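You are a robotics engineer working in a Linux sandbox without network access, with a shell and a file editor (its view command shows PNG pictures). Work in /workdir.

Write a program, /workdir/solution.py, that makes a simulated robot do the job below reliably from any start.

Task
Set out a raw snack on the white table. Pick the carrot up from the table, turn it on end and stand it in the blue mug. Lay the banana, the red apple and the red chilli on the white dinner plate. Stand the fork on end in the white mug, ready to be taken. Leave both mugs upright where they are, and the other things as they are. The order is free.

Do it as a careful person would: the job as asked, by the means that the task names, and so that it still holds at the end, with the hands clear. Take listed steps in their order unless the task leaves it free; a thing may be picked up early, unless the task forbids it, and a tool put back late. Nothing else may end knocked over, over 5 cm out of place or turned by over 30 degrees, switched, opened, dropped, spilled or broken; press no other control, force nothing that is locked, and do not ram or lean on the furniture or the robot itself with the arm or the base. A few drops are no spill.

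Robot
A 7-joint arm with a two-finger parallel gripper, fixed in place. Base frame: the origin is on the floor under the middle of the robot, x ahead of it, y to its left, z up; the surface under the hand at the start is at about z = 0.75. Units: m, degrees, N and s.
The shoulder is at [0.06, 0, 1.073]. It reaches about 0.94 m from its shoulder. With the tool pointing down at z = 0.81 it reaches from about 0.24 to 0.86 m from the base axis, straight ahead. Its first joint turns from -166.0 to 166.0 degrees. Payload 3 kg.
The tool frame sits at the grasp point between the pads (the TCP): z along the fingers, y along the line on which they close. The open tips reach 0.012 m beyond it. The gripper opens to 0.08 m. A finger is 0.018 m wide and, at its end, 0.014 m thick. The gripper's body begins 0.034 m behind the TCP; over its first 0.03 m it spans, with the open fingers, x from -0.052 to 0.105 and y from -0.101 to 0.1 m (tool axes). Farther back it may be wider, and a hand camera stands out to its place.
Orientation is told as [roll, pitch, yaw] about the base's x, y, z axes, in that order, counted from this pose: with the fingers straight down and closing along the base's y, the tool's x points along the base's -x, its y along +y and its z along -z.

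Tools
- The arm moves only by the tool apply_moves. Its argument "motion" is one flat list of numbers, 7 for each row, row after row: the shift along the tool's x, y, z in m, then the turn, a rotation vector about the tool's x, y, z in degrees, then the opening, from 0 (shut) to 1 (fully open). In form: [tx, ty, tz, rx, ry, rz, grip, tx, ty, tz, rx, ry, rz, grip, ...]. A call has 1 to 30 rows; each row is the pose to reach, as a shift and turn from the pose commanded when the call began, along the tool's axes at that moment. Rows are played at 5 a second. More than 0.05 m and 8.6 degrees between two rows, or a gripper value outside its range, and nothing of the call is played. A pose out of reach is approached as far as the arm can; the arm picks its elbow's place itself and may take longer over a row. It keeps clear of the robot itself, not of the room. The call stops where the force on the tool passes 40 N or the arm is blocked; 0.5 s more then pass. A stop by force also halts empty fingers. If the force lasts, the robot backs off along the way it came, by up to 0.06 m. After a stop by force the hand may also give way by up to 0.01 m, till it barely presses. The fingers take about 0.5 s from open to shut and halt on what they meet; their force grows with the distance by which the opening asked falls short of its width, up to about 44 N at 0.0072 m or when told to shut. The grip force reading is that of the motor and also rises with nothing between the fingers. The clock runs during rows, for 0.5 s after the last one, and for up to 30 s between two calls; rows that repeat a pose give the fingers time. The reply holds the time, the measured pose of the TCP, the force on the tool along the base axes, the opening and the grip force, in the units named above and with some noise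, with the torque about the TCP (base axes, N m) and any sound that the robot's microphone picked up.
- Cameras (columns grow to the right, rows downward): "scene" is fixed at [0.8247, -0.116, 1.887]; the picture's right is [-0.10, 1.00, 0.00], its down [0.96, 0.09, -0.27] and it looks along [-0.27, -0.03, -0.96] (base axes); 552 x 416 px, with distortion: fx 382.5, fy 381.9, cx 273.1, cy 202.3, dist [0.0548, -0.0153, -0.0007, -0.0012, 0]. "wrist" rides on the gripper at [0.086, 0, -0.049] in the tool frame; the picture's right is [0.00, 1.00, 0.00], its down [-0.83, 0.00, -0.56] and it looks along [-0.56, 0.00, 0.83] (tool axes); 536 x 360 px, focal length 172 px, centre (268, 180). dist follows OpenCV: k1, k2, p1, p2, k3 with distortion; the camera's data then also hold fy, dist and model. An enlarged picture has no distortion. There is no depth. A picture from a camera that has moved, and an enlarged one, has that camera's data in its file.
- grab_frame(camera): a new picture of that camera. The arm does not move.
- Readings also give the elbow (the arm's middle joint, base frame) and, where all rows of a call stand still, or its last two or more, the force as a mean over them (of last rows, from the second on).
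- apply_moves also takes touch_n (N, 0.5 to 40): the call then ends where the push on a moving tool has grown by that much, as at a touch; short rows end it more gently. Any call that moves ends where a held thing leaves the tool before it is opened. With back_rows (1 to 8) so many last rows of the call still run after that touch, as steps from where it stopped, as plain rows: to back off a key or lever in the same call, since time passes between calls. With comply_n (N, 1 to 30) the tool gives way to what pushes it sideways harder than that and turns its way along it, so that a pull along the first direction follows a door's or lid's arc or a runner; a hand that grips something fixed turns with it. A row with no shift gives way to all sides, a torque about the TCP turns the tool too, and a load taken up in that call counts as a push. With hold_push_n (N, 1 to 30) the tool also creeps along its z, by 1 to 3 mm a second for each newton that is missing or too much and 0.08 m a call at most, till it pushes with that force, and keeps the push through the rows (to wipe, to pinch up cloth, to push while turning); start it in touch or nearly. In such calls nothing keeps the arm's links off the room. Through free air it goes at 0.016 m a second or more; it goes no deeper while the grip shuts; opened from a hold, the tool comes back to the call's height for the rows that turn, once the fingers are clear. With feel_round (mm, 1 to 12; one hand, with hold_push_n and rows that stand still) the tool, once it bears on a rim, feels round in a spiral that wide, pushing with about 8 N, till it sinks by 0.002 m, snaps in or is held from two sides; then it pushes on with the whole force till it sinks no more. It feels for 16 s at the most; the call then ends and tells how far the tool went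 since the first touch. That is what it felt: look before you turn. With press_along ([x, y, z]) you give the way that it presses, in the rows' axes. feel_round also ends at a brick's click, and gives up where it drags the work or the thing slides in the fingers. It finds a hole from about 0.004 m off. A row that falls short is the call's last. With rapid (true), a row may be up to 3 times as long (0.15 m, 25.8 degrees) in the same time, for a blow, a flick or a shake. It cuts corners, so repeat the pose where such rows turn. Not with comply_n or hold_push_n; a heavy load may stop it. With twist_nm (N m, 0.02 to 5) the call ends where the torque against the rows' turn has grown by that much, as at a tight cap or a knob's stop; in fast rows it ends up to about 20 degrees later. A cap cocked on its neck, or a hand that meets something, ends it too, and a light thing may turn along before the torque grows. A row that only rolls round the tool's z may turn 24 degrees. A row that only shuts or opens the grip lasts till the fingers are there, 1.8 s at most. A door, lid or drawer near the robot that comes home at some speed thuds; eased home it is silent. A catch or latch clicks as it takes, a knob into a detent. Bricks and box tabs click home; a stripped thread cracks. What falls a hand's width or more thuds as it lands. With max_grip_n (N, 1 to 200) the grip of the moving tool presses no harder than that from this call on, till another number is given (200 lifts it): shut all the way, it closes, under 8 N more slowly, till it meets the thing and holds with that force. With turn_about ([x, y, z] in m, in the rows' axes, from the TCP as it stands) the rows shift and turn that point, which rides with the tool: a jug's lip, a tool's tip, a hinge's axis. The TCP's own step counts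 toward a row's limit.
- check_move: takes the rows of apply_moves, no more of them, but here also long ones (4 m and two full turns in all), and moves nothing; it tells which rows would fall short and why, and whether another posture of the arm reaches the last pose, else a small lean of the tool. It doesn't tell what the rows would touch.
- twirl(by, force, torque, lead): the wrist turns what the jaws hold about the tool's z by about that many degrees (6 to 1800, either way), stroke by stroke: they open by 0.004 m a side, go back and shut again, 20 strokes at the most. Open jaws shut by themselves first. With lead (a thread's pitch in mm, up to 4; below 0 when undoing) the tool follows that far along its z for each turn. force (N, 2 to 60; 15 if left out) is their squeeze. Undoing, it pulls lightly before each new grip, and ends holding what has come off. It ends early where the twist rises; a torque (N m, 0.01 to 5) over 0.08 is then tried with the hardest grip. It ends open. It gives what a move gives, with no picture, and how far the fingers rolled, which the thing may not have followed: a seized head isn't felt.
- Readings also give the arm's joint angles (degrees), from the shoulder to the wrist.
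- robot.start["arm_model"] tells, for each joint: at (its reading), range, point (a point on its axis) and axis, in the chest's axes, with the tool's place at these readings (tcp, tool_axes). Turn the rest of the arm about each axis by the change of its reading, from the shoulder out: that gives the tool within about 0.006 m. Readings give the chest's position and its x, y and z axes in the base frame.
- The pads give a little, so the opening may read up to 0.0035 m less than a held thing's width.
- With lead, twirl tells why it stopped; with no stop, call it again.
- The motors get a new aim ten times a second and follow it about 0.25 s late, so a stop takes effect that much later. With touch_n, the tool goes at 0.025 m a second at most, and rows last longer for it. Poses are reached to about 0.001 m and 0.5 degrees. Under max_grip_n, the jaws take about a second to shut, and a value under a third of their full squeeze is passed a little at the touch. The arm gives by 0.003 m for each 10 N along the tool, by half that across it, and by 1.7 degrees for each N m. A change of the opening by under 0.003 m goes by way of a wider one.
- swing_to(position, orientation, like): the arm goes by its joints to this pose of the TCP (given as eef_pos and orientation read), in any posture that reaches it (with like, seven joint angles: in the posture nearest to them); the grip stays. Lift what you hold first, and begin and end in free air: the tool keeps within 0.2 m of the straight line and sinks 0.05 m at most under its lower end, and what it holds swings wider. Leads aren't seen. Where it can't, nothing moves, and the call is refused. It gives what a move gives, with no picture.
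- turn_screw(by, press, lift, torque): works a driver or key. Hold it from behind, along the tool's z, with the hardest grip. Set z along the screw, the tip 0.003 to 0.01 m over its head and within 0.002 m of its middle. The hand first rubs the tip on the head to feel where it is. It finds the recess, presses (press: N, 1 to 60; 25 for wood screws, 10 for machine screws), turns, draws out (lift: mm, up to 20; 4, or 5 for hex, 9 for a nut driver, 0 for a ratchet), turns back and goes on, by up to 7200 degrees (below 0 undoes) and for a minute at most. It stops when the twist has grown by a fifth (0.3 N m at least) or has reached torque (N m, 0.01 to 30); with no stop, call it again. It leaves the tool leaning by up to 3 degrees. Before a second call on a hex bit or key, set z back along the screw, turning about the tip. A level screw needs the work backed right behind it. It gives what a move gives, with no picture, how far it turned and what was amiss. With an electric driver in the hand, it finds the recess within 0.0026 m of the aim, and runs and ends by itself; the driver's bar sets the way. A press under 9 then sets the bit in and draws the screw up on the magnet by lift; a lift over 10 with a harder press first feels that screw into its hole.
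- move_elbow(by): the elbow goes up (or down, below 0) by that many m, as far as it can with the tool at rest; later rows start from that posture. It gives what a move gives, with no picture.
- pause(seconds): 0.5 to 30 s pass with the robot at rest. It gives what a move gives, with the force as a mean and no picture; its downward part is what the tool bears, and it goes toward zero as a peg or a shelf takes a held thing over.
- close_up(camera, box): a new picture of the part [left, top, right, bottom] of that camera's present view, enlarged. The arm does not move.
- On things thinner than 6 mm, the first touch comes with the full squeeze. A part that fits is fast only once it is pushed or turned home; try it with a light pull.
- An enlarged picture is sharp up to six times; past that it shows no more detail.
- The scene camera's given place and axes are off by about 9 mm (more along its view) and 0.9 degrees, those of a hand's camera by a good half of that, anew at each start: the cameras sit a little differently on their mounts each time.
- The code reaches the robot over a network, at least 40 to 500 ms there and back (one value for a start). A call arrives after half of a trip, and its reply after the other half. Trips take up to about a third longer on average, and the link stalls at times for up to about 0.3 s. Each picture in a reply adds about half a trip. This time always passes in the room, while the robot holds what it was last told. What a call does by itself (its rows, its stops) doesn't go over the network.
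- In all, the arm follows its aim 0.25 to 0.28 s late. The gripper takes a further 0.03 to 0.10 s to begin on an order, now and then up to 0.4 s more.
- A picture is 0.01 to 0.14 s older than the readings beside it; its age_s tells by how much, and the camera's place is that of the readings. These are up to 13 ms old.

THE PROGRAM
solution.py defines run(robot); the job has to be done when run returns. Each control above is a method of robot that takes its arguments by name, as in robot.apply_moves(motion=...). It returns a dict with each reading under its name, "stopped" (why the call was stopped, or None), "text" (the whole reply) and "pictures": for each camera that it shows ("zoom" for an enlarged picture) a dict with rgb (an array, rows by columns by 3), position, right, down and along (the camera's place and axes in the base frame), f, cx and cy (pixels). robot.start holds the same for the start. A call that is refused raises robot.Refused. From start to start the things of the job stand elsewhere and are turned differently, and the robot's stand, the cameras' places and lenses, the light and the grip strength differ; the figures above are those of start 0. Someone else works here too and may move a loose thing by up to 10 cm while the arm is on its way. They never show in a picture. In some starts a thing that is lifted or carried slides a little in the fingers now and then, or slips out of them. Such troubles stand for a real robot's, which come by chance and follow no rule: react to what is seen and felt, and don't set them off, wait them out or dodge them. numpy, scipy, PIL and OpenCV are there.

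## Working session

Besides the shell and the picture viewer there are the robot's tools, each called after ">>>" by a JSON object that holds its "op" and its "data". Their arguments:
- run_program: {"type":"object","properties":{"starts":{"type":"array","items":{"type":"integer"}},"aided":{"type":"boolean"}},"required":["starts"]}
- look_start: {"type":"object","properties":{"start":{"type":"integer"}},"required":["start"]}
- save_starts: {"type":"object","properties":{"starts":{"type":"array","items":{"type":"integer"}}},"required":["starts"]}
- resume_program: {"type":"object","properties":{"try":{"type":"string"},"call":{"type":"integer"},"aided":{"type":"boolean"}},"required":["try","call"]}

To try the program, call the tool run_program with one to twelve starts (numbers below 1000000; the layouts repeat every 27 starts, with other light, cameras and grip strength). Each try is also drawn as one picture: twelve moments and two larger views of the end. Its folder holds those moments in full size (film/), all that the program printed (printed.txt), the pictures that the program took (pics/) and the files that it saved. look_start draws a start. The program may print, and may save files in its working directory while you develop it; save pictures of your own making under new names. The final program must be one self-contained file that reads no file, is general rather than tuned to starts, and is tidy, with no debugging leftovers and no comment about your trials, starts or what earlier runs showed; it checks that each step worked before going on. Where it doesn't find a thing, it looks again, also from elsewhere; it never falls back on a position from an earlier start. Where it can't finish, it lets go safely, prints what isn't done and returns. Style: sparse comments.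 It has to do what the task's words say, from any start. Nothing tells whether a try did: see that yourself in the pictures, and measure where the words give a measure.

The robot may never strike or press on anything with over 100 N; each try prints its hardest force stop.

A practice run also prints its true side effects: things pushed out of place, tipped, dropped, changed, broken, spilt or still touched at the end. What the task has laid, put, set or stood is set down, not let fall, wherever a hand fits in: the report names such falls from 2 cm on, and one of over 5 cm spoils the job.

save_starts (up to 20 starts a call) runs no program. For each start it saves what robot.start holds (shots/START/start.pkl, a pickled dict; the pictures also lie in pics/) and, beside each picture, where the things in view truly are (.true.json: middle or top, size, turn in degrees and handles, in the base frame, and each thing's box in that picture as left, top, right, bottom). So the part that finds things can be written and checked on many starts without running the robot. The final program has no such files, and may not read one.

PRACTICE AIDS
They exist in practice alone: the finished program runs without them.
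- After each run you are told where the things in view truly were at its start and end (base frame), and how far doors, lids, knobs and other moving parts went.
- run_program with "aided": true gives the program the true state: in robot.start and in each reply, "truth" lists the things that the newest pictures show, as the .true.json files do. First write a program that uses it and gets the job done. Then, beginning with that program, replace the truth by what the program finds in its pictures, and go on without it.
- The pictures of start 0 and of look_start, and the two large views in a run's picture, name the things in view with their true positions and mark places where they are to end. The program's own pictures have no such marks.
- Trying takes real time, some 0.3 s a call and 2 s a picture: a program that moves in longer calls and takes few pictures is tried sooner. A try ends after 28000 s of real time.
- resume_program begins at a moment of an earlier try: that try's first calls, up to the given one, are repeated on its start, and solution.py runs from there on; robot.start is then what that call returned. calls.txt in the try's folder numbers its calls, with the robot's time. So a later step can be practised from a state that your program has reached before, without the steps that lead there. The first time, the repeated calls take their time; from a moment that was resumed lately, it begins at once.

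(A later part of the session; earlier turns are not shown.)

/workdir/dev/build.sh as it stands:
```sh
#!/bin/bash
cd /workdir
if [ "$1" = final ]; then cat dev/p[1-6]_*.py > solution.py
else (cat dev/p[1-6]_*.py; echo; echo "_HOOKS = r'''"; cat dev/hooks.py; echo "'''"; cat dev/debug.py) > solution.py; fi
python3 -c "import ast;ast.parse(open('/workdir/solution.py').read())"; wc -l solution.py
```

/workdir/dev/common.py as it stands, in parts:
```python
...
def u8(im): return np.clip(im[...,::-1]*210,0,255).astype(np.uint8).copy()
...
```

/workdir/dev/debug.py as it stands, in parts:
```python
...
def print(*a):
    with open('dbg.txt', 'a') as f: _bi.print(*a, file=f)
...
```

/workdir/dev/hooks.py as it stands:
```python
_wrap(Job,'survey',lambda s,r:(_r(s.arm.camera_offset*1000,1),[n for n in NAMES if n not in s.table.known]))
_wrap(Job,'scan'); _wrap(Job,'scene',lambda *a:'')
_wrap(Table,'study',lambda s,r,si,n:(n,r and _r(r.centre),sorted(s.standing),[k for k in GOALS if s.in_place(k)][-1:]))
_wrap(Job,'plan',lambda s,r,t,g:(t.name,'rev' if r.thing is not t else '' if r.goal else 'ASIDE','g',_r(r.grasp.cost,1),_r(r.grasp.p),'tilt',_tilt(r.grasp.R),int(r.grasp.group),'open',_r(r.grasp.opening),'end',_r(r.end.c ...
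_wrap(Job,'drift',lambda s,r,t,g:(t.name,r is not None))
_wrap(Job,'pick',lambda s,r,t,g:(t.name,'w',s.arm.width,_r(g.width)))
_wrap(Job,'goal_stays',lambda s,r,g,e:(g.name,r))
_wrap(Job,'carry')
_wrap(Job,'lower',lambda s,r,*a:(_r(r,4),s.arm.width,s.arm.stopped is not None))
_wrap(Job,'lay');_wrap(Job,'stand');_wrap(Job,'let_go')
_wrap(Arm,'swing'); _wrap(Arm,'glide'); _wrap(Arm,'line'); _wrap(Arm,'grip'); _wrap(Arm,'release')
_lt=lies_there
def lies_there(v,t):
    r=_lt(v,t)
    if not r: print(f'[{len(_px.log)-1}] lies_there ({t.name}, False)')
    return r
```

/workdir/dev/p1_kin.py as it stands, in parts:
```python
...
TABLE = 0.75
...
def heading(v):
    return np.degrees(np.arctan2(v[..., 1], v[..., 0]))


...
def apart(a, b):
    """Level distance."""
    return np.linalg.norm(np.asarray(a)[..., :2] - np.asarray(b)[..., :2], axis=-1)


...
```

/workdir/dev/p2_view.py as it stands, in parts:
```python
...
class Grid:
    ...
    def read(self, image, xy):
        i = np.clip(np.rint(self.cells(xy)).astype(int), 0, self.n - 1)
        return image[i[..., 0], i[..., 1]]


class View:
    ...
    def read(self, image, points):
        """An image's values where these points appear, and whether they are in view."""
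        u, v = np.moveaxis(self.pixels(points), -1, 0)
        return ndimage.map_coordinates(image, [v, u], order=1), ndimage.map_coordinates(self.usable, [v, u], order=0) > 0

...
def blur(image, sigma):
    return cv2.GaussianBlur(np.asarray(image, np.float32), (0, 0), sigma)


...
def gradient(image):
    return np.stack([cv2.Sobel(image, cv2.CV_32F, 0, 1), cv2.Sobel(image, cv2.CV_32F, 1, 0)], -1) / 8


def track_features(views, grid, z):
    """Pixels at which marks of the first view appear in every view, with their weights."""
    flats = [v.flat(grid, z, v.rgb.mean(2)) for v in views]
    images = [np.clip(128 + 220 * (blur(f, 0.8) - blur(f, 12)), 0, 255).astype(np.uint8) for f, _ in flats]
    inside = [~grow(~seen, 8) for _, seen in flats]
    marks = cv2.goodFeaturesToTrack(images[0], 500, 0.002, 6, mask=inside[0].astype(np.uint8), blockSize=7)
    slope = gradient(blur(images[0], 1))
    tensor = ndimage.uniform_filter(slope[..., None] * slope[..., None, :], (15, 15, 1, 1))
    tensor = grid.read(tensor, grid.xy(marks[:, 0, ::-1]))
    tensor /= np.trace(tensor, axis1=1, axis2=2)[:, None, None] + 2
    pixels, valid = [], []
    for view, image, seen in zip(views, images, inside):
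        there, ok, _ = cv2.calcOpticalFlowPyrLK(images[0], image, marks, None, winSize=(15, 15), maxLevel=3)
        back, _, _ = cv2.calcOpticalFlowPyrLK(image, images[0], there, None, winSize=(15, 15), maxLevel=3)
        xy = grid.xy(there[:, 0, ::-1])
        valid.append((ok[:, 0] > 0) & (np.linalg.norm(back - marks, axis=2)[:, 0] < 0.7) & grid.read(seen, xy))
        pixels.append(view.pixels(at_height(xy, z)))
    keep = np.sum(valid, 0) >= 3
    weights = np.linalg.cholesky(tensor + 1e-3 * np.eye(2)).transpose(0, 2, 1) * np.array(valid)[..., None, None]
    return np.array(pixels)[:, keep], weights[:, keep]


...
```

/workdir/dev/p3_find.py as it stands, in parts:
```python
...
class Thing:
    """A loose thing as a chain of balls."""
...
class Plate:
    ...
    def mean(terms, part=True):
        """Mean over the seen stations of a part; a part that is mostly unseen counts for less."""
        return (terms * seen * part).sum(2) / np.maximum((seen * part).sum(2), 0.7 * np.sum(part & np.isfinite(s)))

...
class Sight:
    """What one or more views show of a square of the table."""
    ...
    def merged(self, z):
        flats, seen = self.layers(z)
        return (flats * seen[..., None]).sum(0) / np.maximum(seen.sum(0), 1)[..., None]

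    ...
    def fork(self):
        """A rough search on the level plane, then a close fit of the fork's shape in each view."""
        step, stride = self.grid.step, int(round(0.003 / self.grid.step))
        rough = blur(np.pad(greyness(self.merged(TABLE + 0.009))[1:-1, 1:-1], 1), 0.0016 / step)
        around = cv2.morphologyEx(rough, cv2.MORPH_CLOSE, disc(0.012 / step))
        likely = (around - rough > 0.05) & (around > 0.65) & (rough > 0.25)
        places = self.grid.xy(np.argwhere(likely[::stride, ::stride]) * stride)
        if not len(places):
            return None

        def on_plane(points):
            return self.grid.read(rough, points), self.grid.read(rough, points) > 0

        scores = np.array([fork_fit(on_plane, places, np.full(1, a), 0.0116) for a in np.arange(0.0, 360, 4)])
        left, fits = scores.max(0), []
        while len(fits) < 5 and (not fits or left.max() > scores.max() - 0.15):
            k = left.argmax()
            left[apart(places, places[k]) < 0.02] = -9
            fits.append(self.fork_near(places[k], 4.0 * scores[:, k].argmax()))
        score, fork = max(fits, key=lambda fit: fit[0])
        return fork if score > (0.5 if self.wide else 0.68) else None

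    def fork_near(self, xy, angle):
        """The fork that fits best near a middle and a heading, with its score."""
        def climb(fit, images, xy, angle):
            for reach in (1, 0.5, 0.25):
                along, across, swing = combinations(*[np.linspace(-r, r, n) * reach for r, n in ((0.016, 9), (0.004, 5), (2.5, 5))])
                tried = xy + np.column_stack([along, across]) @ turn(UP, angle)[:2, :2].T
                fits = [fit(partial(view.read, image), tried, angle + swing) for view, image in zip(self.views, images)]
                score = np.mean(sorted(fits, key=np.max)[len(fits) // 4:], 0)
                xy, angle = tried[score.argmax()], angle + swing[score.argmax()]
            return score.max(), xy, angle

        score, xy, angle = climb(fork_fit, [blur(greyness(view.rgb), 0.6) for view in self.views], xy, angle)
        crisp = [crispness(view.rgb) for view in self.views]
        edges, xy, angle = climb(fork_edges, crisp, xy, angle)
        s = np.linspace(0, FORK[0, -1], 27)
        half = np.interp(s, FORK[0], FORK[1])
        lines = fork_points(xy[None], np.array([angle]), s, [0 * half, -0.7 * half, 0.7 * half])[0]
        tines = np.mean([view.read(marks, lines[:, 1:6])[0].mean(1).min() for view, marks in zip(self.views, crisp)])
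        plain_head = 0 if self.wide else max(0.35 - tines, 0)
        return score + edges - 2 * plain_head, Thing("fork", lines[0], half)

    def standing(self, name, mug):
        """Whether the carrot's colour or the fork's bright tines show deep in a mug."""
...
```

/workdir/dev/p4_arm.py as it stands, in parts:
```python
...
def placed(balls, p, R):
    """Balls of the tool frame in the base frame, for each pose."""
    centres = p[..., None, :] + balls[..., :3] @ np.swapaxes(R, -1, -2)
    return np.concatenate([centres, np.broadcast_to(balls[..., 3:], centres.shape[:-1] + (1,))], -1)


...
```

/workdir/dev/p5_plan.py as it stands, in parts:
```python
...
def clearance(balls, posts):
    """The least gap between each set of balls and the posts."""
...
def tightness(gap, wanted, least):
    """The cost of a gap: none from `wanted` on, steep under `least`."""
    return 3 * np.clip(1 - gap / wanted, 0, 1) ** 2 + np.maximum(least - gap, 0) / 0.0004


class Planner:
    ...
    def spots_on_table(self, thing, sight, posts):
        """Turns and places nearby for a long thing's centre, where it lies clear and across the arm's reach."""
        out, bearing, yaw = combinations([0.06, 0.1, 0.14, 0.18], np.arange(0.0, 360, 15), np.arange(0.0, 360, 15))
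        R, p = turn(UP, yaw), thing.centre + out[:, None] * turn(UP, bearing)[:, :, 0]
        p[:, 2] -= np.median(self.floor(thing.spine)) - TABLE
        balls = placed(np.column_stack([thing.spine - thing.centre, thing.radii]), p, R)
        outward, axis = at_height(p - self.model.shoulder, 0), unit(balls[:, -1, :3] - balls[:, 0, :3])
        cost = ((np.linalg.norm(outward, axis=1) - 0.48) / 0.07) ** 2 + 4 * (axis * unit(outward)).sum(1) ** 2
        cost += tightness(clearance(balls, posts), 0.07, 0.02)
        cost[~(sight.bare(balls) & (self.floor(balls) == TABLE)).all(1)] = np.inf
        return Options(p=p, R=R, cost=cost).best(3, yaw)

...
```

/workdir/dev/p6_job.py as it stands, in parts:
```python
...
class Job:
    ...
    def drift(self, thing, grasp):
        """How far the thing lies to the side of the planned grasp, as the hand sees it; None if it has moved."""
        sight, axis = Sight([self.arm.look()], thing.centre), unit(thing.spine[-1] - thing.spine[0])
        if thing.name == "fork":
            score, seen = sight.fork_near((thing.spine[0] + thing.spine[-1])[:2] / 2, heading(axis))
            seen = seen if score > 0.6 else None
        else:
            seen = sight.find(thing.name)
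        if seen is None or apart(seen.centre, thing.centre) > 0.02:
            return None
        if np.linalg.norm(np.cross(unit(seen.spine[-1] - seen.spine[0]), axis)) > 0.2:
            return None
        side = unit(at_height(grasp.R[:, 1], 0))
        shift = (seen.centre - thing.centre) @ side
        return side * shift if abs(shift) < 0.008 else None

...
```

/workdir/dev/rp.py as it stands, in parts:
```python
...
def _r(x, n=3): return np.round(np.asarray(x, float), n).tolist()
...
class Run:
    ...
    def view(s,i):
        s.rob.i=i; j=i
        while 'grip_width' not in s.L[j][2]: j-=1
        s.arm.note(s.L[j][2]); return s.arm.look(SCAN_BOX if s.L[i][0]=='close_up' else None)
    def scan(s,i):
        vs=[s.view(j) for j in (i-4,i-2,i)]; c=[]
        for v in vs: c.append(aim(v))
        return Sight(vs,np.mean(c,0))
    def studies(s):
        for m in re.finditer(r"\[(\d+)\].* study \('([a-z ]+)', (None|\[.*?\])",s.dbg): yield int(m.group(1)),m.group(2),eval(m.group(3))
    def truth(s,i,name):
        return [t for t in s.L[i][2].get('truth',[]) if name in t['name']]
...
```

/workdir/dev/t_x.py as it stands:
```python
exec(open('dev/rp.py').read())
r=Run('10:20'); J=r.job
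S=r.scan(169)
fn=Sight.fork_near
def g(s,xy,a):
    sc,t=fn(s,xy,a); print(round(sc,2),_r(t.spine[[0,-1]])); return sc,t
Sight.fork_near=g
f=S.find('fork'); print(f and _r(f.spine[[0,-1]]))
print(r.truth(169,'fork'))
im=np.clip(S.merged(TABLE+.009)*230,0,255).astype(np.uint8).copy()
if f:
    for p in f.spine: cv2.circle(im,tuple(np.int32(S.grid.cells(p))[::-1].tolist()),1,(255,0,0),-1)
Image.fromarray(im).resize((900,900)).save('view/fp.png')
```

```bash
cd /workdir && sed -i 's/^Image.fromarray.*/cv2.imwrite("view\/fp.png",cv2.resize(im[...,::-1],(800,800)))/' dev/t_x.py && python3 dev/t_x.py >/dev/null; cat dev/t_find.py dev/t_f5.py
```

```text
exec(open('dev/common.py').read())
offs=pickle.load(open('dev/offs.pkl','rb')); np.set_printoptions(precision=2,suppress=True)
from collections import defaultdict
N=defaultdict(list)
def notes(s,T,tag):
    for x in s.notes:
        k=[m for m in ('blue mug','white mug') if np.linalg.norm(true_xy(T,m)[0]-x[0])<.05]; N[tag+(k[0] if k else 'other')].append(x[1:])
def fk(s): return f" ({s.score:.2f}/{s.second:.2f})" if hasattr(s,'second') else ''
for n,L in logs():
    S=scans(L,offs[n]); T=truth(n); keys=list(S); out=[]; t0=time.time()
    for name,k in zip(['carrot','blue mug','banana','plate','apple','chilli','fork','white mug'],keys):
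        s=Sight(S[k],true_xy(T,name)[0],.27); th=s.find(name)
        if name in('fork','blue mug','white mug'): out.append(f"{name[:4]} {err(T,name,th)}"+fk(s))
        if 'mug' in name: notes(s,T,'W')
    v=View(undist([l[1] for l in L if l[0]=='scene'][0])); s=Sight([v],aim(v),.7,.002); th=s.fork(); 
    print(n,'W',' | '.join(out),'  S',err(T,'fork',th),fk(s),round(time.time()-t0,1))
for n in range(40):
    v=View(undist(pickle.load(open(f'shots/{n}/start.pkl','rb'))['pictures']['scene'])); T=truth(n); out=[]
    s=Sight([v],aim(v),.7,.002)
    for name in NAMES:
        th=s.find(name)
        if th is None: out.append(name+' NONE')
        elif np.linalg.norm(th.centre[:2]-true_xy(T,name)[0])>.06: out.append(name+' WRONG')
    notes(s,T,'S'); print(n,*out,fk(s),end=';  ')
for k,v in N.items(): print('\n',k,len(v),np.min(v,0),np.percentile(v,10,axis=0),np.percentile(v,90,axis=0),np.max(v,0),end='')
exec(open('dev/common.py').read())
offs=pickle.load(open('dev/offs.pkl','rb')); np.set_printoptions(precision=2,suppress=True)
for n,L in logs():
    S=scans(L,offs[n]); T=truth(n); keys=list(S); c=true_xy(T,'fork')[0]; tr=[];fa=[]
    cv=calviews(L)
    for v in cv: v.correct(offs[n])
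    v=View(undist([l[1] for l in L if l[0]=='scene'][0]))
    for tag,s in [(k[:3],Sight(S[k],aim(S[k][0]),.27)) for k in [keys[i] for i in(2,3,4,6)]]+[('CAL',Sight(cv,aim(cv[0]),.6,.002)),('SC',Sight([v],aim(v),.7,.002))]:
        s.fork()
        if not s.fn: continue
        f=max(s.fn,key=lambda f:f[0]+f[1])
        (tr if apart(f[2],c)<.06 else fa).append(f'{tag}:{f[0]:.2f}/{f[1]:.2f}'+(f'[{apart(f[2],c)*1000:.0f}]' if apart(f[2],c)<.06 else ''))
    print(n,'TRUE',*tr,'FALSE',*fa)
```

View /workdir/view/fp.png

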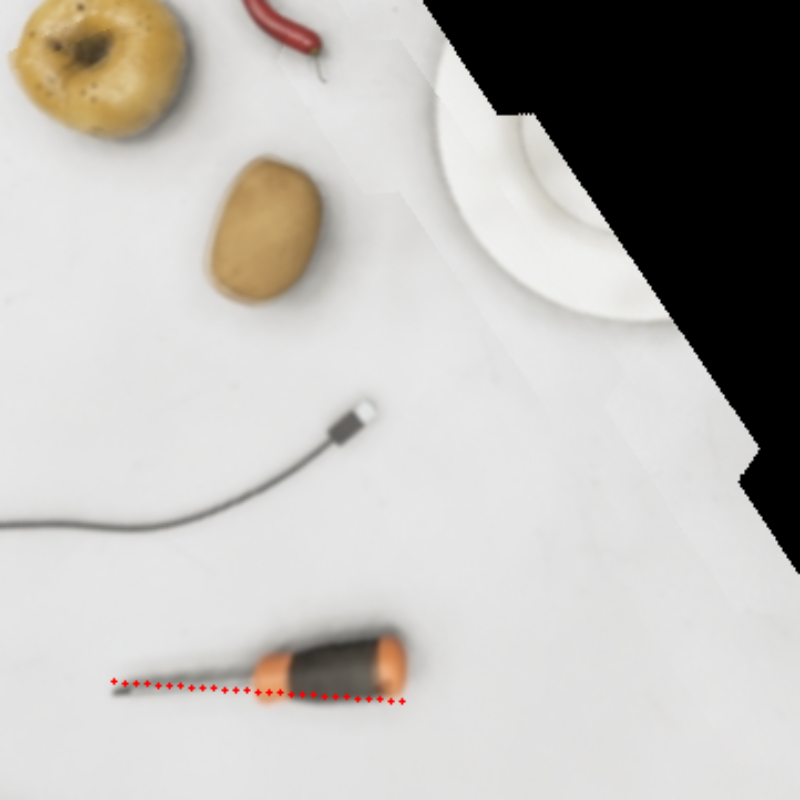

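```bash
cd /workdir && python3 - <<'EOF'
s=open('dev/p3_find.py').read()
old="""        plain_head = 0 if self.wide else max(0.35 - tines, 0)
        return score + edges - 2 * plain_head, Thing("fork", lines[0], half)
"""
new="""        plain_head = 0 if self.wide else max(0.35 - tines, 0)
        coloured = np.mean([view.read(np.ptp(view.rgb, axis=2), lines[0])[0] > 0.25 for view in self.views])
        return score + edges - 2 * plain_head - 2 * max(coloured - 0.05, 0), Thing("fork", lines[0], half)
"""
assert old in s
open('dev/p3_find.py','w').write(s.replace(old,new))
EOF
cat > dev/t_x.py <<'EOF'
exec(open('dev/rp.py').read())
from multiprocessing import Pool
fn=Sight.fork_near
def g(s,xy,a):
    sc,t=fn(s,xy,a); s.fn.append((sc,t)); return sc,t
Sight.fork_near=g
def one(name):
    r=Run(name); out=[]
    last=None
    for i,n,c in r.studies():
        S=r.scan(i); S.fn=[]; S.fork()
        T=r.truth(i,'fork')
        if not S.fn: continue
        sc,t=max(S.fn,key=lambda f:f[0]); m=(t.spine[0]+t.spine[-1])/2
        ok=T and apart(T[0]['centre'],m)<.02 and T[0]['centre'][2]<.78
        if n=='fork' or not ok and sc>.5: out.append(f"{i}{'' if n=='fork' else n[:3]}:{'T' if ok else 'F'}{sc:.2f}")
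    return name+' '+' '.join(out)
if __name__=='__main__':
    names=[f"{int(d[5:8])}:{d.split('start')[1]}" for d in sorted(glob.glob('runs/009_*')+glob.glob('runs/010_*')+glob.glob('runs/008_*'))]
    for l in Pool(4).imap(one,names): print(l)
EOF
nproc; OMP_NUM_THREADS=1 python3 dev/t_x.py
```

```text
2multiprocessing.pool.RemoteTraceback: 
"""
Traceback (most recent call last):
  File "/workdir/dev/t_x.py", line 8, in one
    r=Run(name); out=[]
  File "<string>", line 13, in __init__
  File "/workdir/dev/lg.py", line 6, in load
    d=folder(run); L=pickle.load(open(d+'/log.pkl','rb'))
                                 ~~~~^^^^^^^^^^^^^^^^^^^
FileNotFoundError: [Errno 2] No such file or directory: 'runs/008_start0/log.pkl'
"""

The above exception was the direct cause of the following exception:

Traceback (most recent call last):
  File "/workdir/dev/t_x.py", line 20, in <module>
    for l in Pool(4).imap(one,names): print(l)
             ~~~~~~~~~~~~^^^^^^^^^^^
FileNotFoundError: [Errno 2] No such file or directory: 'runs/008_start0/log.pkl'
```

```bash
cd /workdir && sed -i "s/+glob.glob('runs\/008_\*')//; s/Pool(4)/Pool(2)/" dev/t_x.py && time OMP_NUM_THREADS=1 python3 dev/t_x.py
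```

```text
9:1 65chi:F0.51 165:T1.06
9:15 208blu:F0.60 244:T1.05 266:T1.03 366blu:F0.67
9:3 62chi:F0.98 84pla:F0.74 161:T1.05 185:T1.03 191:T1.03
9:9 162:T1.06 186:T1.07
10:11 65:T0.99 89:T1.01 110:T1.03 134:T1.04 158:T0.98
10:2 64:T0.95 87:T0.98 114:T1.11
10:20 65:T0.98 92:T0.93 119:T1.03 155whi:F0.52 161:F0.50 169:F0.57
10:9 66:T1.08
real	7m59.069s
user	14m55.824s
sys	0m15.777s
```

```bash
cd /workdir && python3 - <<'EOF'
def sub(f,old,new):
    s=open(f).read(); assert old in s,(f,old); open(f,'w').write(s.replace(old,new))
sub('dev/p3_find.py',"(0.5 if self.wide else 0.68)","(0.5 if self.wide else 0.76)")
sub('dev/p5_plan.py',"""        cost += tightness(clearance(balls, posts), 0.07, 0.02)
""","""        cost += tightness(clearance(balls, posts), 0.07, 0.02)
        cost += tightness(clearance(placed(np.array([[0, 0, 0.2, 0.0]]), p, R), posts), 0.2, 0.0)  # room for the hand
""")
sub('dev/p2_view.py',"""    slope = gradient(blur(images[0], 1))
""","""    if marks is None:
        return np.zeros((len(views), 0, 2)), None
    slope = gradient(blur(images[0], 1))
""")
EOF
dev/build.sh; (OMP_NUM_THREADS=1 python3 dev/t_plan.py all fork > /tmp/plan_fork.txt 2>&1 &)
```

```text
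1459 solution.py
```

>>> {"op": "run_program", "data": {"starts": [4,6,7,8], "aided": true}}

```text
start 4: the program ran to its end; ended at 500 s after 227 calls; force stops 0; side effects: none; picture: runs/011_start4/film.png
truly, at the start (base frame, m): carrot middle [0.324, 0.36, 0.766], turned -65.0 degrees; mug middle [0.548, 0.35, 0.797], turned 0.0 degrees; banana middle [0.695, 0.492, 0.766]; dinner plate middle [0.325, 0.645, 0.762], turned 4.0 degrees; apple middle [0.526, 0.035, 0.783], turned -3.0 degrees; chilli middle [0.527, 0.462, 0.759], turned -64.0 degrees; fork middle [0.364, -0.02, 0.761], turned -14.0 degrees; mug middle [0.495, 0.213, 0.797], turned -63.0 degrees; onion middle [0.78, 0.05, 0.789], turned 10.0 degrees
truly, at the end (base frame, m): carrot middle [0.516, 0.361, 0.841], turned -40.0 degrees; mug middle [0.548, 0.35, 0.797], turned 0.0 degrees; banana middle [0.364, 0.618, 0.773]; dinner plate middle [0.325, 0.645, 0.762], turned 4.0 degrees; apple middle [0.319, 0.647, 0.789], turned 42.0 degrees; chilli middle [0.287, 0.688, 0.767], turned 13.0 degrees; fork middle [0.498, 0.254, 0.839], turned -104.0 degrees; mug middle [0.495, 0.213, 0.797], turned -63.0 degrees; takeout bowl middle [0.769, 0.358, 0.785], turned 0.0 degrees; onion middle [0.78, 0.05, 0.789], turned 10.0 degrees
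truly, parts that move: clamp release lever turns from 0 (shut) to 20 (open) degrees: -0 at the start, -0 to -0 on the way, -0 at the end

start 6: the program ran to its end; ended at 410 s after 219 calls; force stops 0; side effects: none; picture: runs/011_start6/film.png
truly, at the start (base frame, m): carrot middle [0.381, -0.153, 0.766], turned -18.0 degrees; mug middle [0.666, -0.061, 0.797], turned 102.0 degrees; banana middle [0.745, 0.042, 0.766]; dinner plate middle [0.435, 0.116, 0.762], turned -77.0 degrees; apple middle [0.566, -0.389, 0.783], turned 5.0 degrees; chilli middle [0.85, 0.143, 0.759], turned -165.0 degrees; fork middle [0.286, -0.428, 0.761], turned -92.0 degrees; mug middle [0.634, -0.237, 0.797], turned -28.0 degrees
truly, at the end (base frame, m): carrot middle [0.673, -0.064, 0.839], turned -104.0 degrees; mug middle [0.666, -0.061, 0.797], turned 102.0 degrees; banana middle [0.451, 0.069, 0.773]; dinner plate middle [0.435, 0.116, 0.762], turned -77.0 degrees; apple middle [0.435, 0.124, 0.789], turned 50.0 degrees; chilli middle [0.452, 0.171, 0.767], turned -43.0 degrees; fork middle [0.625, -0.204, 0.837], turned -106.0 degrees; mug middle [0.634, -0.237, 0.797], turned -27.0 degrees; takeout bowl middle [0.819, -0.092, 0.785], turned 0.0 degrees; onion middle [0.83, -0.4, 0.789], turned 10.0 degrees
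truly, parts that move: clamp release lever turns from 0 (shut) to 20 (open) degrees: -0 at the start, -0 to -0 on the way, -0 at the end; clamp jaw slides from -27 (shut) to 30 (open) mm: -0.8 at the start, -0.8 to -0.8 on the way, -0.8 at the end

start 7: the program ran to its end; ended at 402 s after 208 calls; force stops 0; side effects: none; picture: runs/011_start7/film.png
truly, at the start (base frame, m): carrot middle [0.367, -0.179, 0.766], turned 169.0 degrees; mug middle [0.455, -0.006, 0.797], turned -5.0 degrees; banana middle [0.695, 0.092, 0.766]; dinner plate middle [0.4, 0.21, 0.762], turned 0.0 degrees; apple middle [0.591, 0.005, 0.783], turned -118.0 degrees; chilli middle [0.868, 0.205, 0.759], turned -16.0 degrees; fork middle [0.464, -0.406, 0.761], turned -13.0 degrees; mug middle [0.557, -0.203, 0.797], turned -110.0 degrees
truly, at the end (base frame, m): carrot middle [0.426, 0.009, 0.841], turned -57.0 degrees; mug middle [0.455, -0.006, 0.797], turned -5.0 degrees; banana middle [0.439, 0.183, 0.773]; dinner plate middle [0.4, 0.21, 0.762], turned 0.0 degrees; apple middle [0.393, 0.211, 0.789], turned -102.0 degrees; chilli middle [0.374, 0.26, 0.766], turned 12.0 degrees; fork middle [0.555, -0.161, 0.838], turned -71.0 degrees; mug middle [0.557, -0.203, 0.797], turned -110.0 degrees; takeout bowl middle [0.769, -0.042, 0.785], turned 0.0 degrees; onion middle [0.78, -0.35, 0.789], turned 10.0 degrees; paper cup middle [0.92, -0.33, 0.806], turned 0.0 degrees
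truly, parts that move: clamp release lever turns from 0 (shut) to 20 (open) degrees: -0 at the start, -0 to -0 on the way, -0 at the end; clamp jaw slides from -27 (shut) to 30 (open) mm: -0.8 at the start, -0.8 to -0.8 on the way, -0.8 at the end; laptop power button slides from 0 (shut) to 2 (open) mm: -0 at the start, -0 to -0 on the way, -0 at the end

start 8: the program ran to its end; ended at 401 s after 202 calls; force stops 0; side effects: none; picture: runs/011_start8/film.png
truly, at the start (base frame, m): carrot middle [0.38, 0.073, 0.766], turned -132.0 degrees; mug middle [0.585, 0.036, 0.797], turned 1.0 degrees; banana middle [0.695, 0.192, 0.766]; dinner plate middle [0.303, 0.358, 0.762], turned -158.0 degrees; apple middle [0.668, -0.287, 0.783], turned 38.0 degrees; chilli middle [0.808, 0.249, 0.759], turned 99.0 degrees; fork middle [0.44, -0.314, 0.761], turned 65.0 degrees; mug middle [0.602, -0.151, 0.797], turned -177.0 degrees; potato middle [0.549, 0.509, 0.776], turned 70.0 degrees; raisin bagel middle [0.66, 0.393, 0.769]
truly, at the end (base frame, m): carrot middle [0.555, 0.049, 0.841], turned -50.0 degrees; mug middle [0.585, 0.036, 0.797], turned 1.0 degrees; banana middle [0.349, 0.342, 0.773]; dinner plate middle [0.303, 0.358, 0.762], turned -158.0 degrees; apple middle [0.295, 0.354, 0.789], turned 158.0 degrees; chilli middle [0.247, 0.377, 0.766], turned 56.0 degrees; fork middle [0.611, -0.125, 0.838], turned -68.0 degrees; mug middle [0.602, -0.151, 0.797], turned -177.0 degrees; onion middle [0.78, -0.25, 0.789], turned 10.0 degrees; takeout bowl middle [0.769, 0.058, 0.785], turned 0.0 degrees; paper cup middle [0.92, -0.23, 0.806], turned 0.0 degrees
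truly, parts that move: clamp release lever turns from 0 (shut) to 20 (open) degrees: -0 at the start, -0 to -0 on the way, -0 at the end; clamp jaw slides from -27 (shut) to 30 (open) mm: -0.8 at the start, -0.8 to -0.8 on the way, -0.8 at the end
```

```bash
cd /workdir; python3 dev/sm.py 11; cat /tmp/plan_fork.txt
```

```text
== 11:4 calls 228 tilts [72, 61] The snack is set out.
   (47)   fall banana [0.002, 0.001, 0.012]
   [159] plan ('fork', 'ASIDE', 'g', 0.9, [0.395, -0.027, 0.765], 'tilt', 14, 180014, 'open', 0.04, 'end', 1.7, [0.545, -0.021, 0.765], 14, [2, 9, -6, 140, 29, 31, 73])
   (200)   fall fork [-0.006, -0.003, 0.014]
== 11:6 calls 220 tilts [66, 60] The snack is set out.
   (48)   fall banana [-0.004, 0.004, 0.012]
   [162] drift ('fork', False)
   (162) fork: it is not where it was
   (192)   fall fork [-0.001, -0.003, 0.016]
== 11:7 calls 209 tilts [73, 61] The snack is set out.
   [159] study ('fork', None, ['blue mug'], ['carrot'])
   [161] scene
   (181)   fall fork [0.002, -0.004, 0.015]
== 11:8 calls 203 tilts [72, 60] The snack is set out.
   (175)   fall fork [0.002, -0.005, 0.015]
0 fork  grasp 4.3 [0.367, -0.215, 0.767] s 0.105 grp 14.0 end 6.5 [-0.001, 0.017, 0.866] 71 [-44, 43, 2, 79, 51, 107, -136] 1.2
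5 fork  grasp 4.5 [0.287, -0.214, 0.768] s 0.107 grp 28.0 end 7.3 [0.001, 0.016, 0.869] 57 [-31, 10, 0, 124, 42, 88, -142] 1.9
10 fork  grasp 0.9 [0.534, 0.037, 0.766] s 0.105 grp 21.0 end 3.1 [0.0, 0.018, 0.866] 64 [1, 46, 7, 75, 65, 68, -115] 6.5
11 fork  grasp 6.6 [0.847, 0.257, 0.77] s 0.108 grp 179972.0 end 8.4 [0.002, -0.014, 0.87] 58 [20, 50, -6, 66, -59, 65, -66] 1.2
12 fork  grasp 1.0 [0.573, 0.212, 0.766] s 0.105 grp 21.0 end 4.2 [-0.017, 0.005, 0.866] 64 [23, 30, 1, 97, 36, 105, -147] 3.3
14 fork  grasp 2.8 [0.29, 0.169, 0.766] s 0.108 grp 42.0 end 4.7 [-0.009, 0.015, 0.869] 43 [3, 0, 0, 136, 39, 72, -138] 2.1
2 fork ASIDE grasp 1.6 [0.334, -0.16, 0.765] s 0.064 grp 180014.0 end 2.3 [-0.065, -0.305, 0.765] 14 [-25, 11, 2, 136, -25, 36, -64] 3.3
20 fork ASIDE grasp 1.5 [0.174, -0.277, 0.766] s 0.064 grp 180021.0 end 2.7 [0.137, -0.057, 0.766] 21 [-80, 8, -3, 139, 32, 42, 48] 2.6
23 fork  grasp 0.7 [0.296, -0.309, 0.765] s 0.105 grp 14.0 end 3.2 [0.013, 0.013, 0.866] 71 [-96, 26, 1, 106, 39, 107, -150] 2.0
25 fork  grasp 0.9 [0.39, -0.432, 0.766] s 0.105 grp 21.0 end 3.6 [0.0, 0.018, 0.866] 64 [-48, 31, 1, 95, 39, 104, -145] 1.9
```

View /workdir/runs/011_start7/film.png

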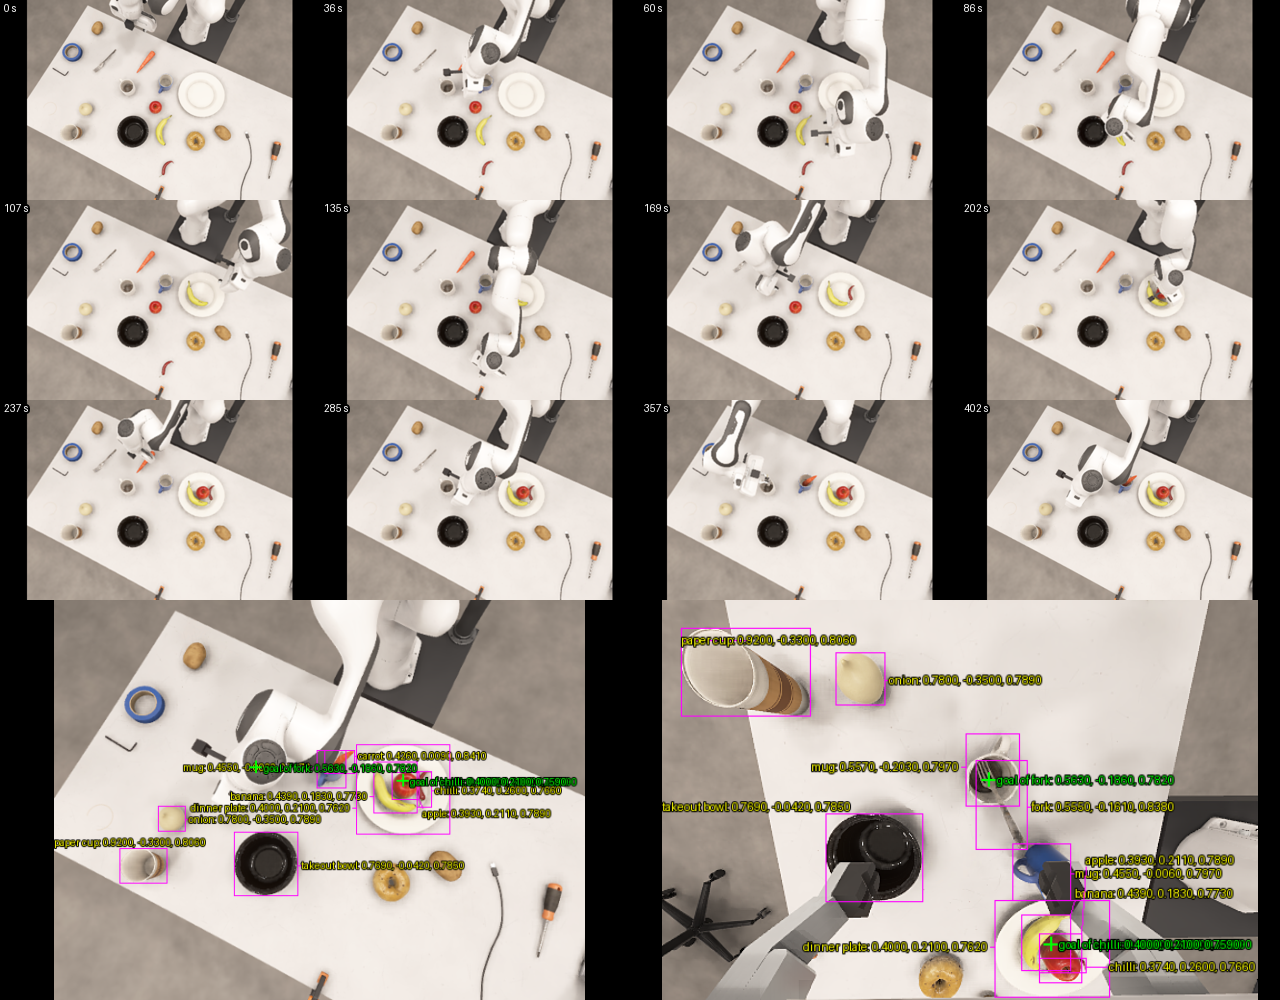

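```bash
cd /workdir && cat > dev/t_x.py <<'EOF'
exec(open('dev/rp.py').read())
fn=Sight.fork_near
def g(s,xy,a):
    sc,t=fn(s,xy,a); print('   ',round(sc,2),_r(t.spine[[0,-1]])); return sc,t
Sight.fork_near=g
r=Run('11:7'); S=r.scan(159); print(S.grid.centre); S.fork()
vs=[r.view(i) for i,l in enumerate(r.L) if l[0]=='grab_frame' and 'survey' in l[3]]
W=Sight(vs,r.job.middle,wide=True); print('wide'); W.fork()
cv2.imwrite('view/a.png',np.hstack([cv2.resize(u8(W.merged(TABLE+.009)),(700,700)),cv2.resize(u8(S.merged(TABLE+.009)),(700,700))]))
r=Run('11:6'); print(r.truth(162,'fork'))
v=r.view(162); t=r.truth(162,'fork')[0]
Sight([v],t['centre']).fork_near(np.array(t['centre'][:2]),t['yaw']+180)
cv2.imwrite('view/b.png',cv2.resize(u8(v.rgb),None,fx=2,fy=2))
EOF
python3 dev/t_x.py; grep -n "fork" runs/011_start6/dbg.txt
```

```text
[0.45872083 0.5064284 ]
    0.22 [[0.48, 0.714, 0.771], [0.675, 0.719, 0.753]]
    -0.35 [[0.33, 0.338, 0.771], [0.525, 0.34, 0.753]]
    0.33 [[0.455, 0.518, 0.771], [0.622, 0.618, 0.753]]
    -0.07 [[0.488, 0.323, 0.771], [0.295, 0.351, 0.753]]
    -0.4 [[0.325, 0.34, 0.771], [0.519, 0.336, 0.753]]
wide
    0.45 [[0.553, -0.424, 0.771], [0.363, -0.38, 0.753]]
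    0.79 [[0.477, 0.52, 0.771], [0.645, 0.619, 0.753]]
    0.45 [[0.555, -0.426, 0.771], [0.365, -0.38, 0.753]]
[{'name': 'fork', 'centre': [0.286, -0.428, 0.761], 'size': [0.195, 0.025, 0.022], 'yaw': -92.0, 'tilt': 0, 'foot_top_z': [0.75, 0.772], 'handles': [[0.287, -0.401, 0.757]]}]
    1.03 [[0.283, -0.524, 0.771], [0.291, -0.329, 0.753]]
35:[159] t=306 cpu=4.8 study ('fork', [0.285, -0.468, 0.758], ['blue mug'], ['carrot'])
36:[159] t=306 cpu=1.9 plan ('fork', '', 'g', 0.7, [0.287, -0.42, 0.765], 'tilt', 14, 14, 'open', 0.029, 'end', 3.1, [0.623, -0.211, 0.866], 71, [-40, 33, 2, 97, 59, 93, -135])
37:[162] t=316 cpu=0.3 drift ('fork', False)
38:fork: it is not where it was
40:[178] t=336 cpu=4.1 study ('fork', [0.285, -0.467, 0.758], ['blue mug'], ['carrot'])
41:[178] t=336 cpu=1.6 plan ('fork', '', 'g', 0.7, [0.287, -0.419, 0.765], 'tilt', 14, 14, 'open', 0.029, 'end', 3.1, [0.623, -0.211, 0.866], 71, [-40, 33, 2, 98, 59, 93, -135])
42:[181] t=345 cpu=0.3 drift ('fork', True)
43:[186] t=356 cpu=0.8 pick ('fork', 'w', 0.0069, 0.007)
46:[201] t=384 cpu=3.2 study ('white mug', [0.618, -0.229, 0.845], ['blue mug', 'white mug'], ['fork'])
47:[207] t=394 cpu=2.0 study ('plate', [0.435, 0.117, 0.775], ['blue mug', 'white mug'], ['fork'])
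48:[213] t=402 cpu=3.4 study ('blue mug', [0.67, -0.079, 0.845], ['blue mug', 'white mug'], ['fork'])
49:[219] t=410 cpu=3.4 study ('white mug', [0.618, -0.229, 0.845], ['blue mug', 'white mug'], ['fork'])
```

View /workdir/view/a.png

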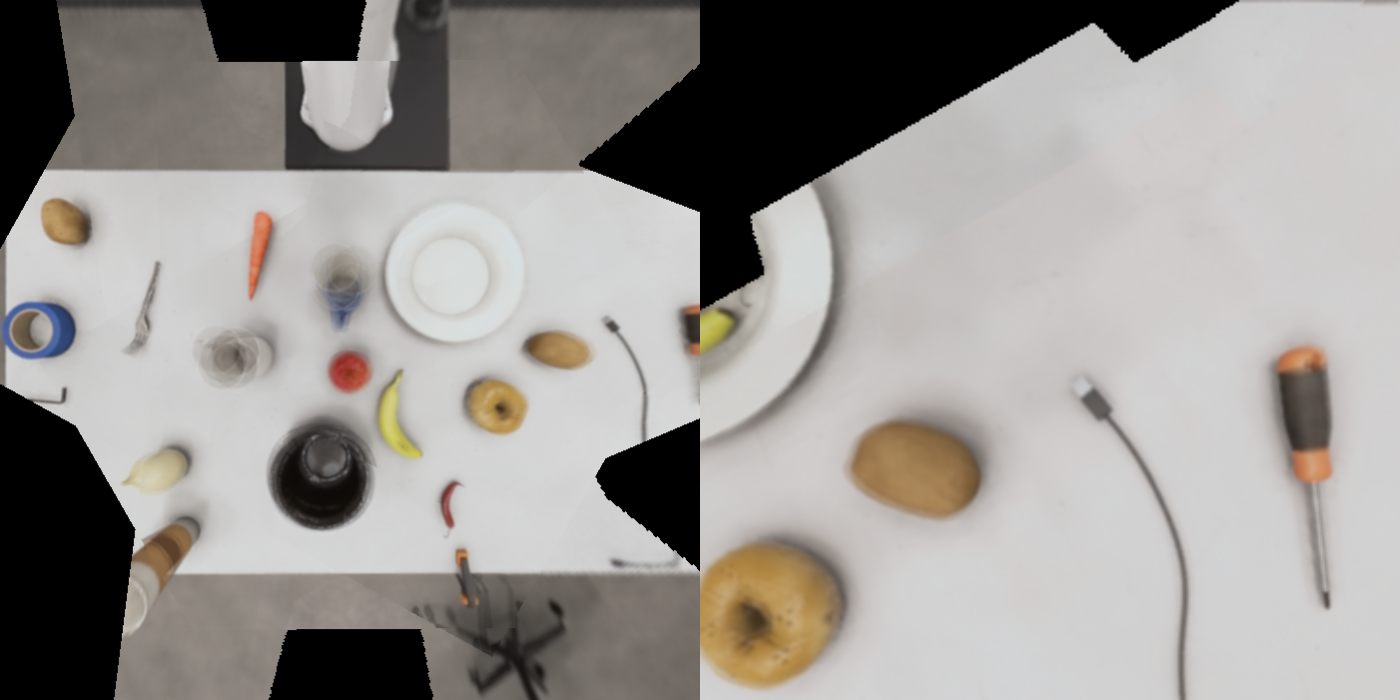

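View /workdir/view/b.png

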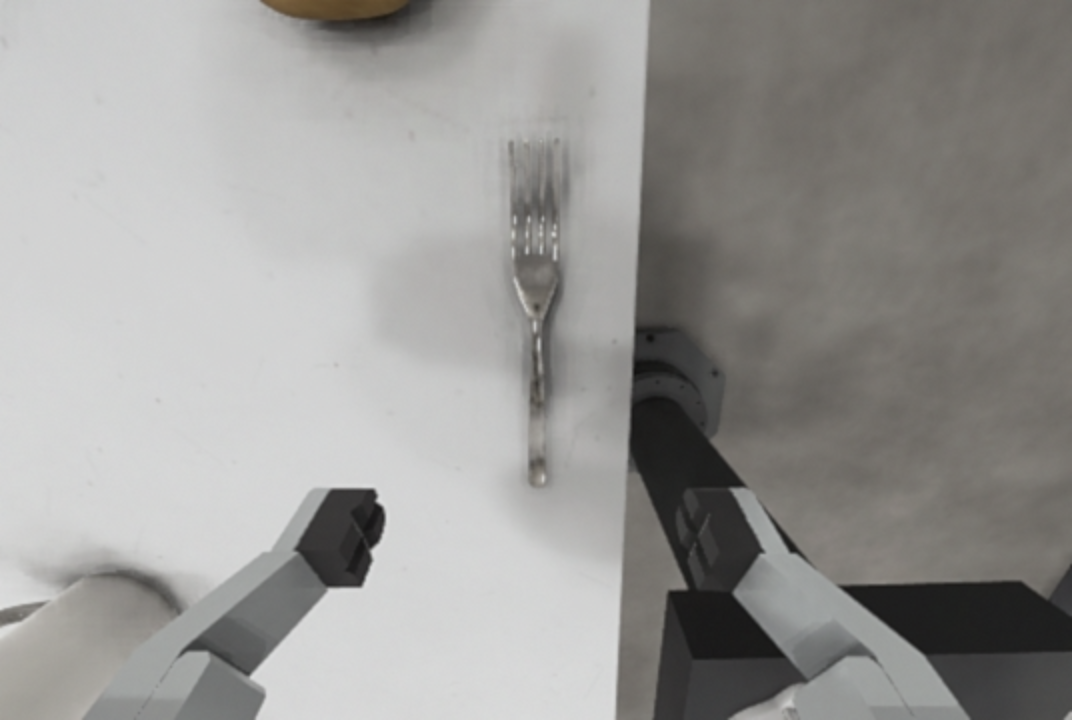

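```bash
cd /workdir && cat > dev/t_x.py <<'EOF'
exec(open('dev/rp.py').read())
fn=Sight.fork_near
def g(s,xy,a):
    sc,t=fn(s,xy,a); print('   ',round(sc,2),_r(t.spine[[0,-1]])); return sc,t
Sight.fork_near=g
r=Run('11:6'); t=Sight(r.scan(159).views,[.285,-.468]).fork()
for i in (162,181):
    v=r.view(i); print(r.arm.p, r.L[i][2]['pictures']['wrist'].get('age_s'))
    Sight([v],t.centre).fork_near((t.spine[0]+t.spine[-1])[:2]/2,heading(t.spine[-1]-t.spine[0]))
EOF
python3 dev/t_x.py; python3 dev/lg.py calls 11:6 158 183
```

```text
    0.96 [[0.283, -0.525, 0.771], [0.292, -0.33, 0.753]]
[ 0.2869 -0.4179  0.8758] 0.13
    1.04 [[0.282, -0.503, 0.771], [0.293, -0.308, 0.753]]
[ 0.2854 -0.4203  0.8772] 0.13
    1.06 [[0.283, -0.505, 0.771], [0.294, -0.31, 0.753]]
158 apply /scan/line 4 306.1 [0.3382, -0.4274, 1.0612] 0.08 0.1 [-0.1, 0.7, -0.3] [-0.02, -0.02, 0.01] 
159 close /scan 0       
160 swing /pick/swing 0 314.4 [0.2866, -0.4203, 1.0255] 0.08 0.0 [-1.0, -0.5, -0.1] [0.07, -0.08, 0.0] 
161 apply /pick/glide 5 316.1 [0.2869, -0.4179, 0.8758] 0.08 0.0 [0.8, -0.2, -0.5] [-0.02, 0.01, -0.01] 
162 grab_ /pick/drift 0       
163 apply /let_go/release/grip 1 317.5 [0.2871, -0.4179, 0.876] 0.08 0.0 [1.0, 0.1, 0.2] [0.01, -0.02, 0.02] 
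164 apply /let_go/release/line 2 318.6 [0.2873, -0.4184, 0.8898] 0.08 0.1 [0.5, 0.0, 0.4] [0.01, 0.0, 0.01] 
165 apply /let_go/release/grip 1 319.4 [0.2873, -0.4183, 0.8897] 0.08 0.1 [1.1, -0.2, 0.0] [0.02, -0.01, 0.04] 
166 apply /scan/glide 5 321.6 [0.2871, -0.4183, 1.0265] 0.08 0.1 [0.2, 0.2, -0.1] [-0.04, -0.01, 0.02] 
167 swing /scan/swing 0 323.4 [0.5665, -0.1381, 1.0616] 0.08 0.1 [1.1, -0.9, -0.4] [0.0, -0.03, -0.02] 
168 close /scan 0       
169 apply /scan/line 4 325.1 [0.5113, -0.2284, 1.0624] 0.08 0.2 [-0.5, -0.3, 0.0] [0.01, 0.03, -0.02] 
170 close /scan 0       
171 apply /scan/line 4 326.8 [0.6175, -0.2268, 1.0611] 0.08 0.0 [-0.2, -0.2, 0.0] [0.02, 0.02, -0.02] 
172 close /scan 0       
173 swing /scan/swing 0 332.6 [0.2845, -0.348, 1.0621] 0.08 0.0 [-0.5, 0.2, 0.7] [0.02, -0.03, 0.02] 
174 close /scan 0       
175 apply /scan/line 4 334.3 [0.2321, -0.4399, 1.06] 0.08 0.1 [0.4, -0.4, 0.4] [-0.02, 0.02, 0.0] 
176 close /scan 0       
177 apply /scan/line 4 336.1 [0.3368, -0.4397, 1.0601] 0.08 0.2 [-0.6, -0.2, 0.1] [0.03, -0.01, -0.02] 
178 close /scan 0       
179 swing /pick/swing 0 343.4 [0.2867, -0.419, 1.0247] 0.08 0.0 [0.2, 0.0, 0.0] [-0.02, -0.02, 0.0] 
180 apply /pick/glide 5 345.1 [0.2854, -0.4203, 0.8772] 0.08 0.0 [-0.3, 0.1, 0.4] [-0.03, -0.02, 0.01] 
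181 grab_ /pick/drift 0       
182 apply /pick/grip 1 346.8 [0.2854, -0.4202, 0.877] 0.0295 0.0 [-0.8, -0.2, -0.2] [0.04, -0.02, 0.01] 
183 apply /pick 13 352.1 [0.287, -0.4194, 0.7657] 0.0295 0.1 [-0.6, -0.3, -1.2] [0.0, 0.0, -0.03] 
```

```bash
cd /workdir && sed -i 's/if seen is None or apart(seen.centre, thing.centre) > 0.02:/if seen is None or apart(seen.centre, thing.centre) > 0.03:/' dev/p6_job.py && dev/build.sh
```

```text
1459 solution.py
```

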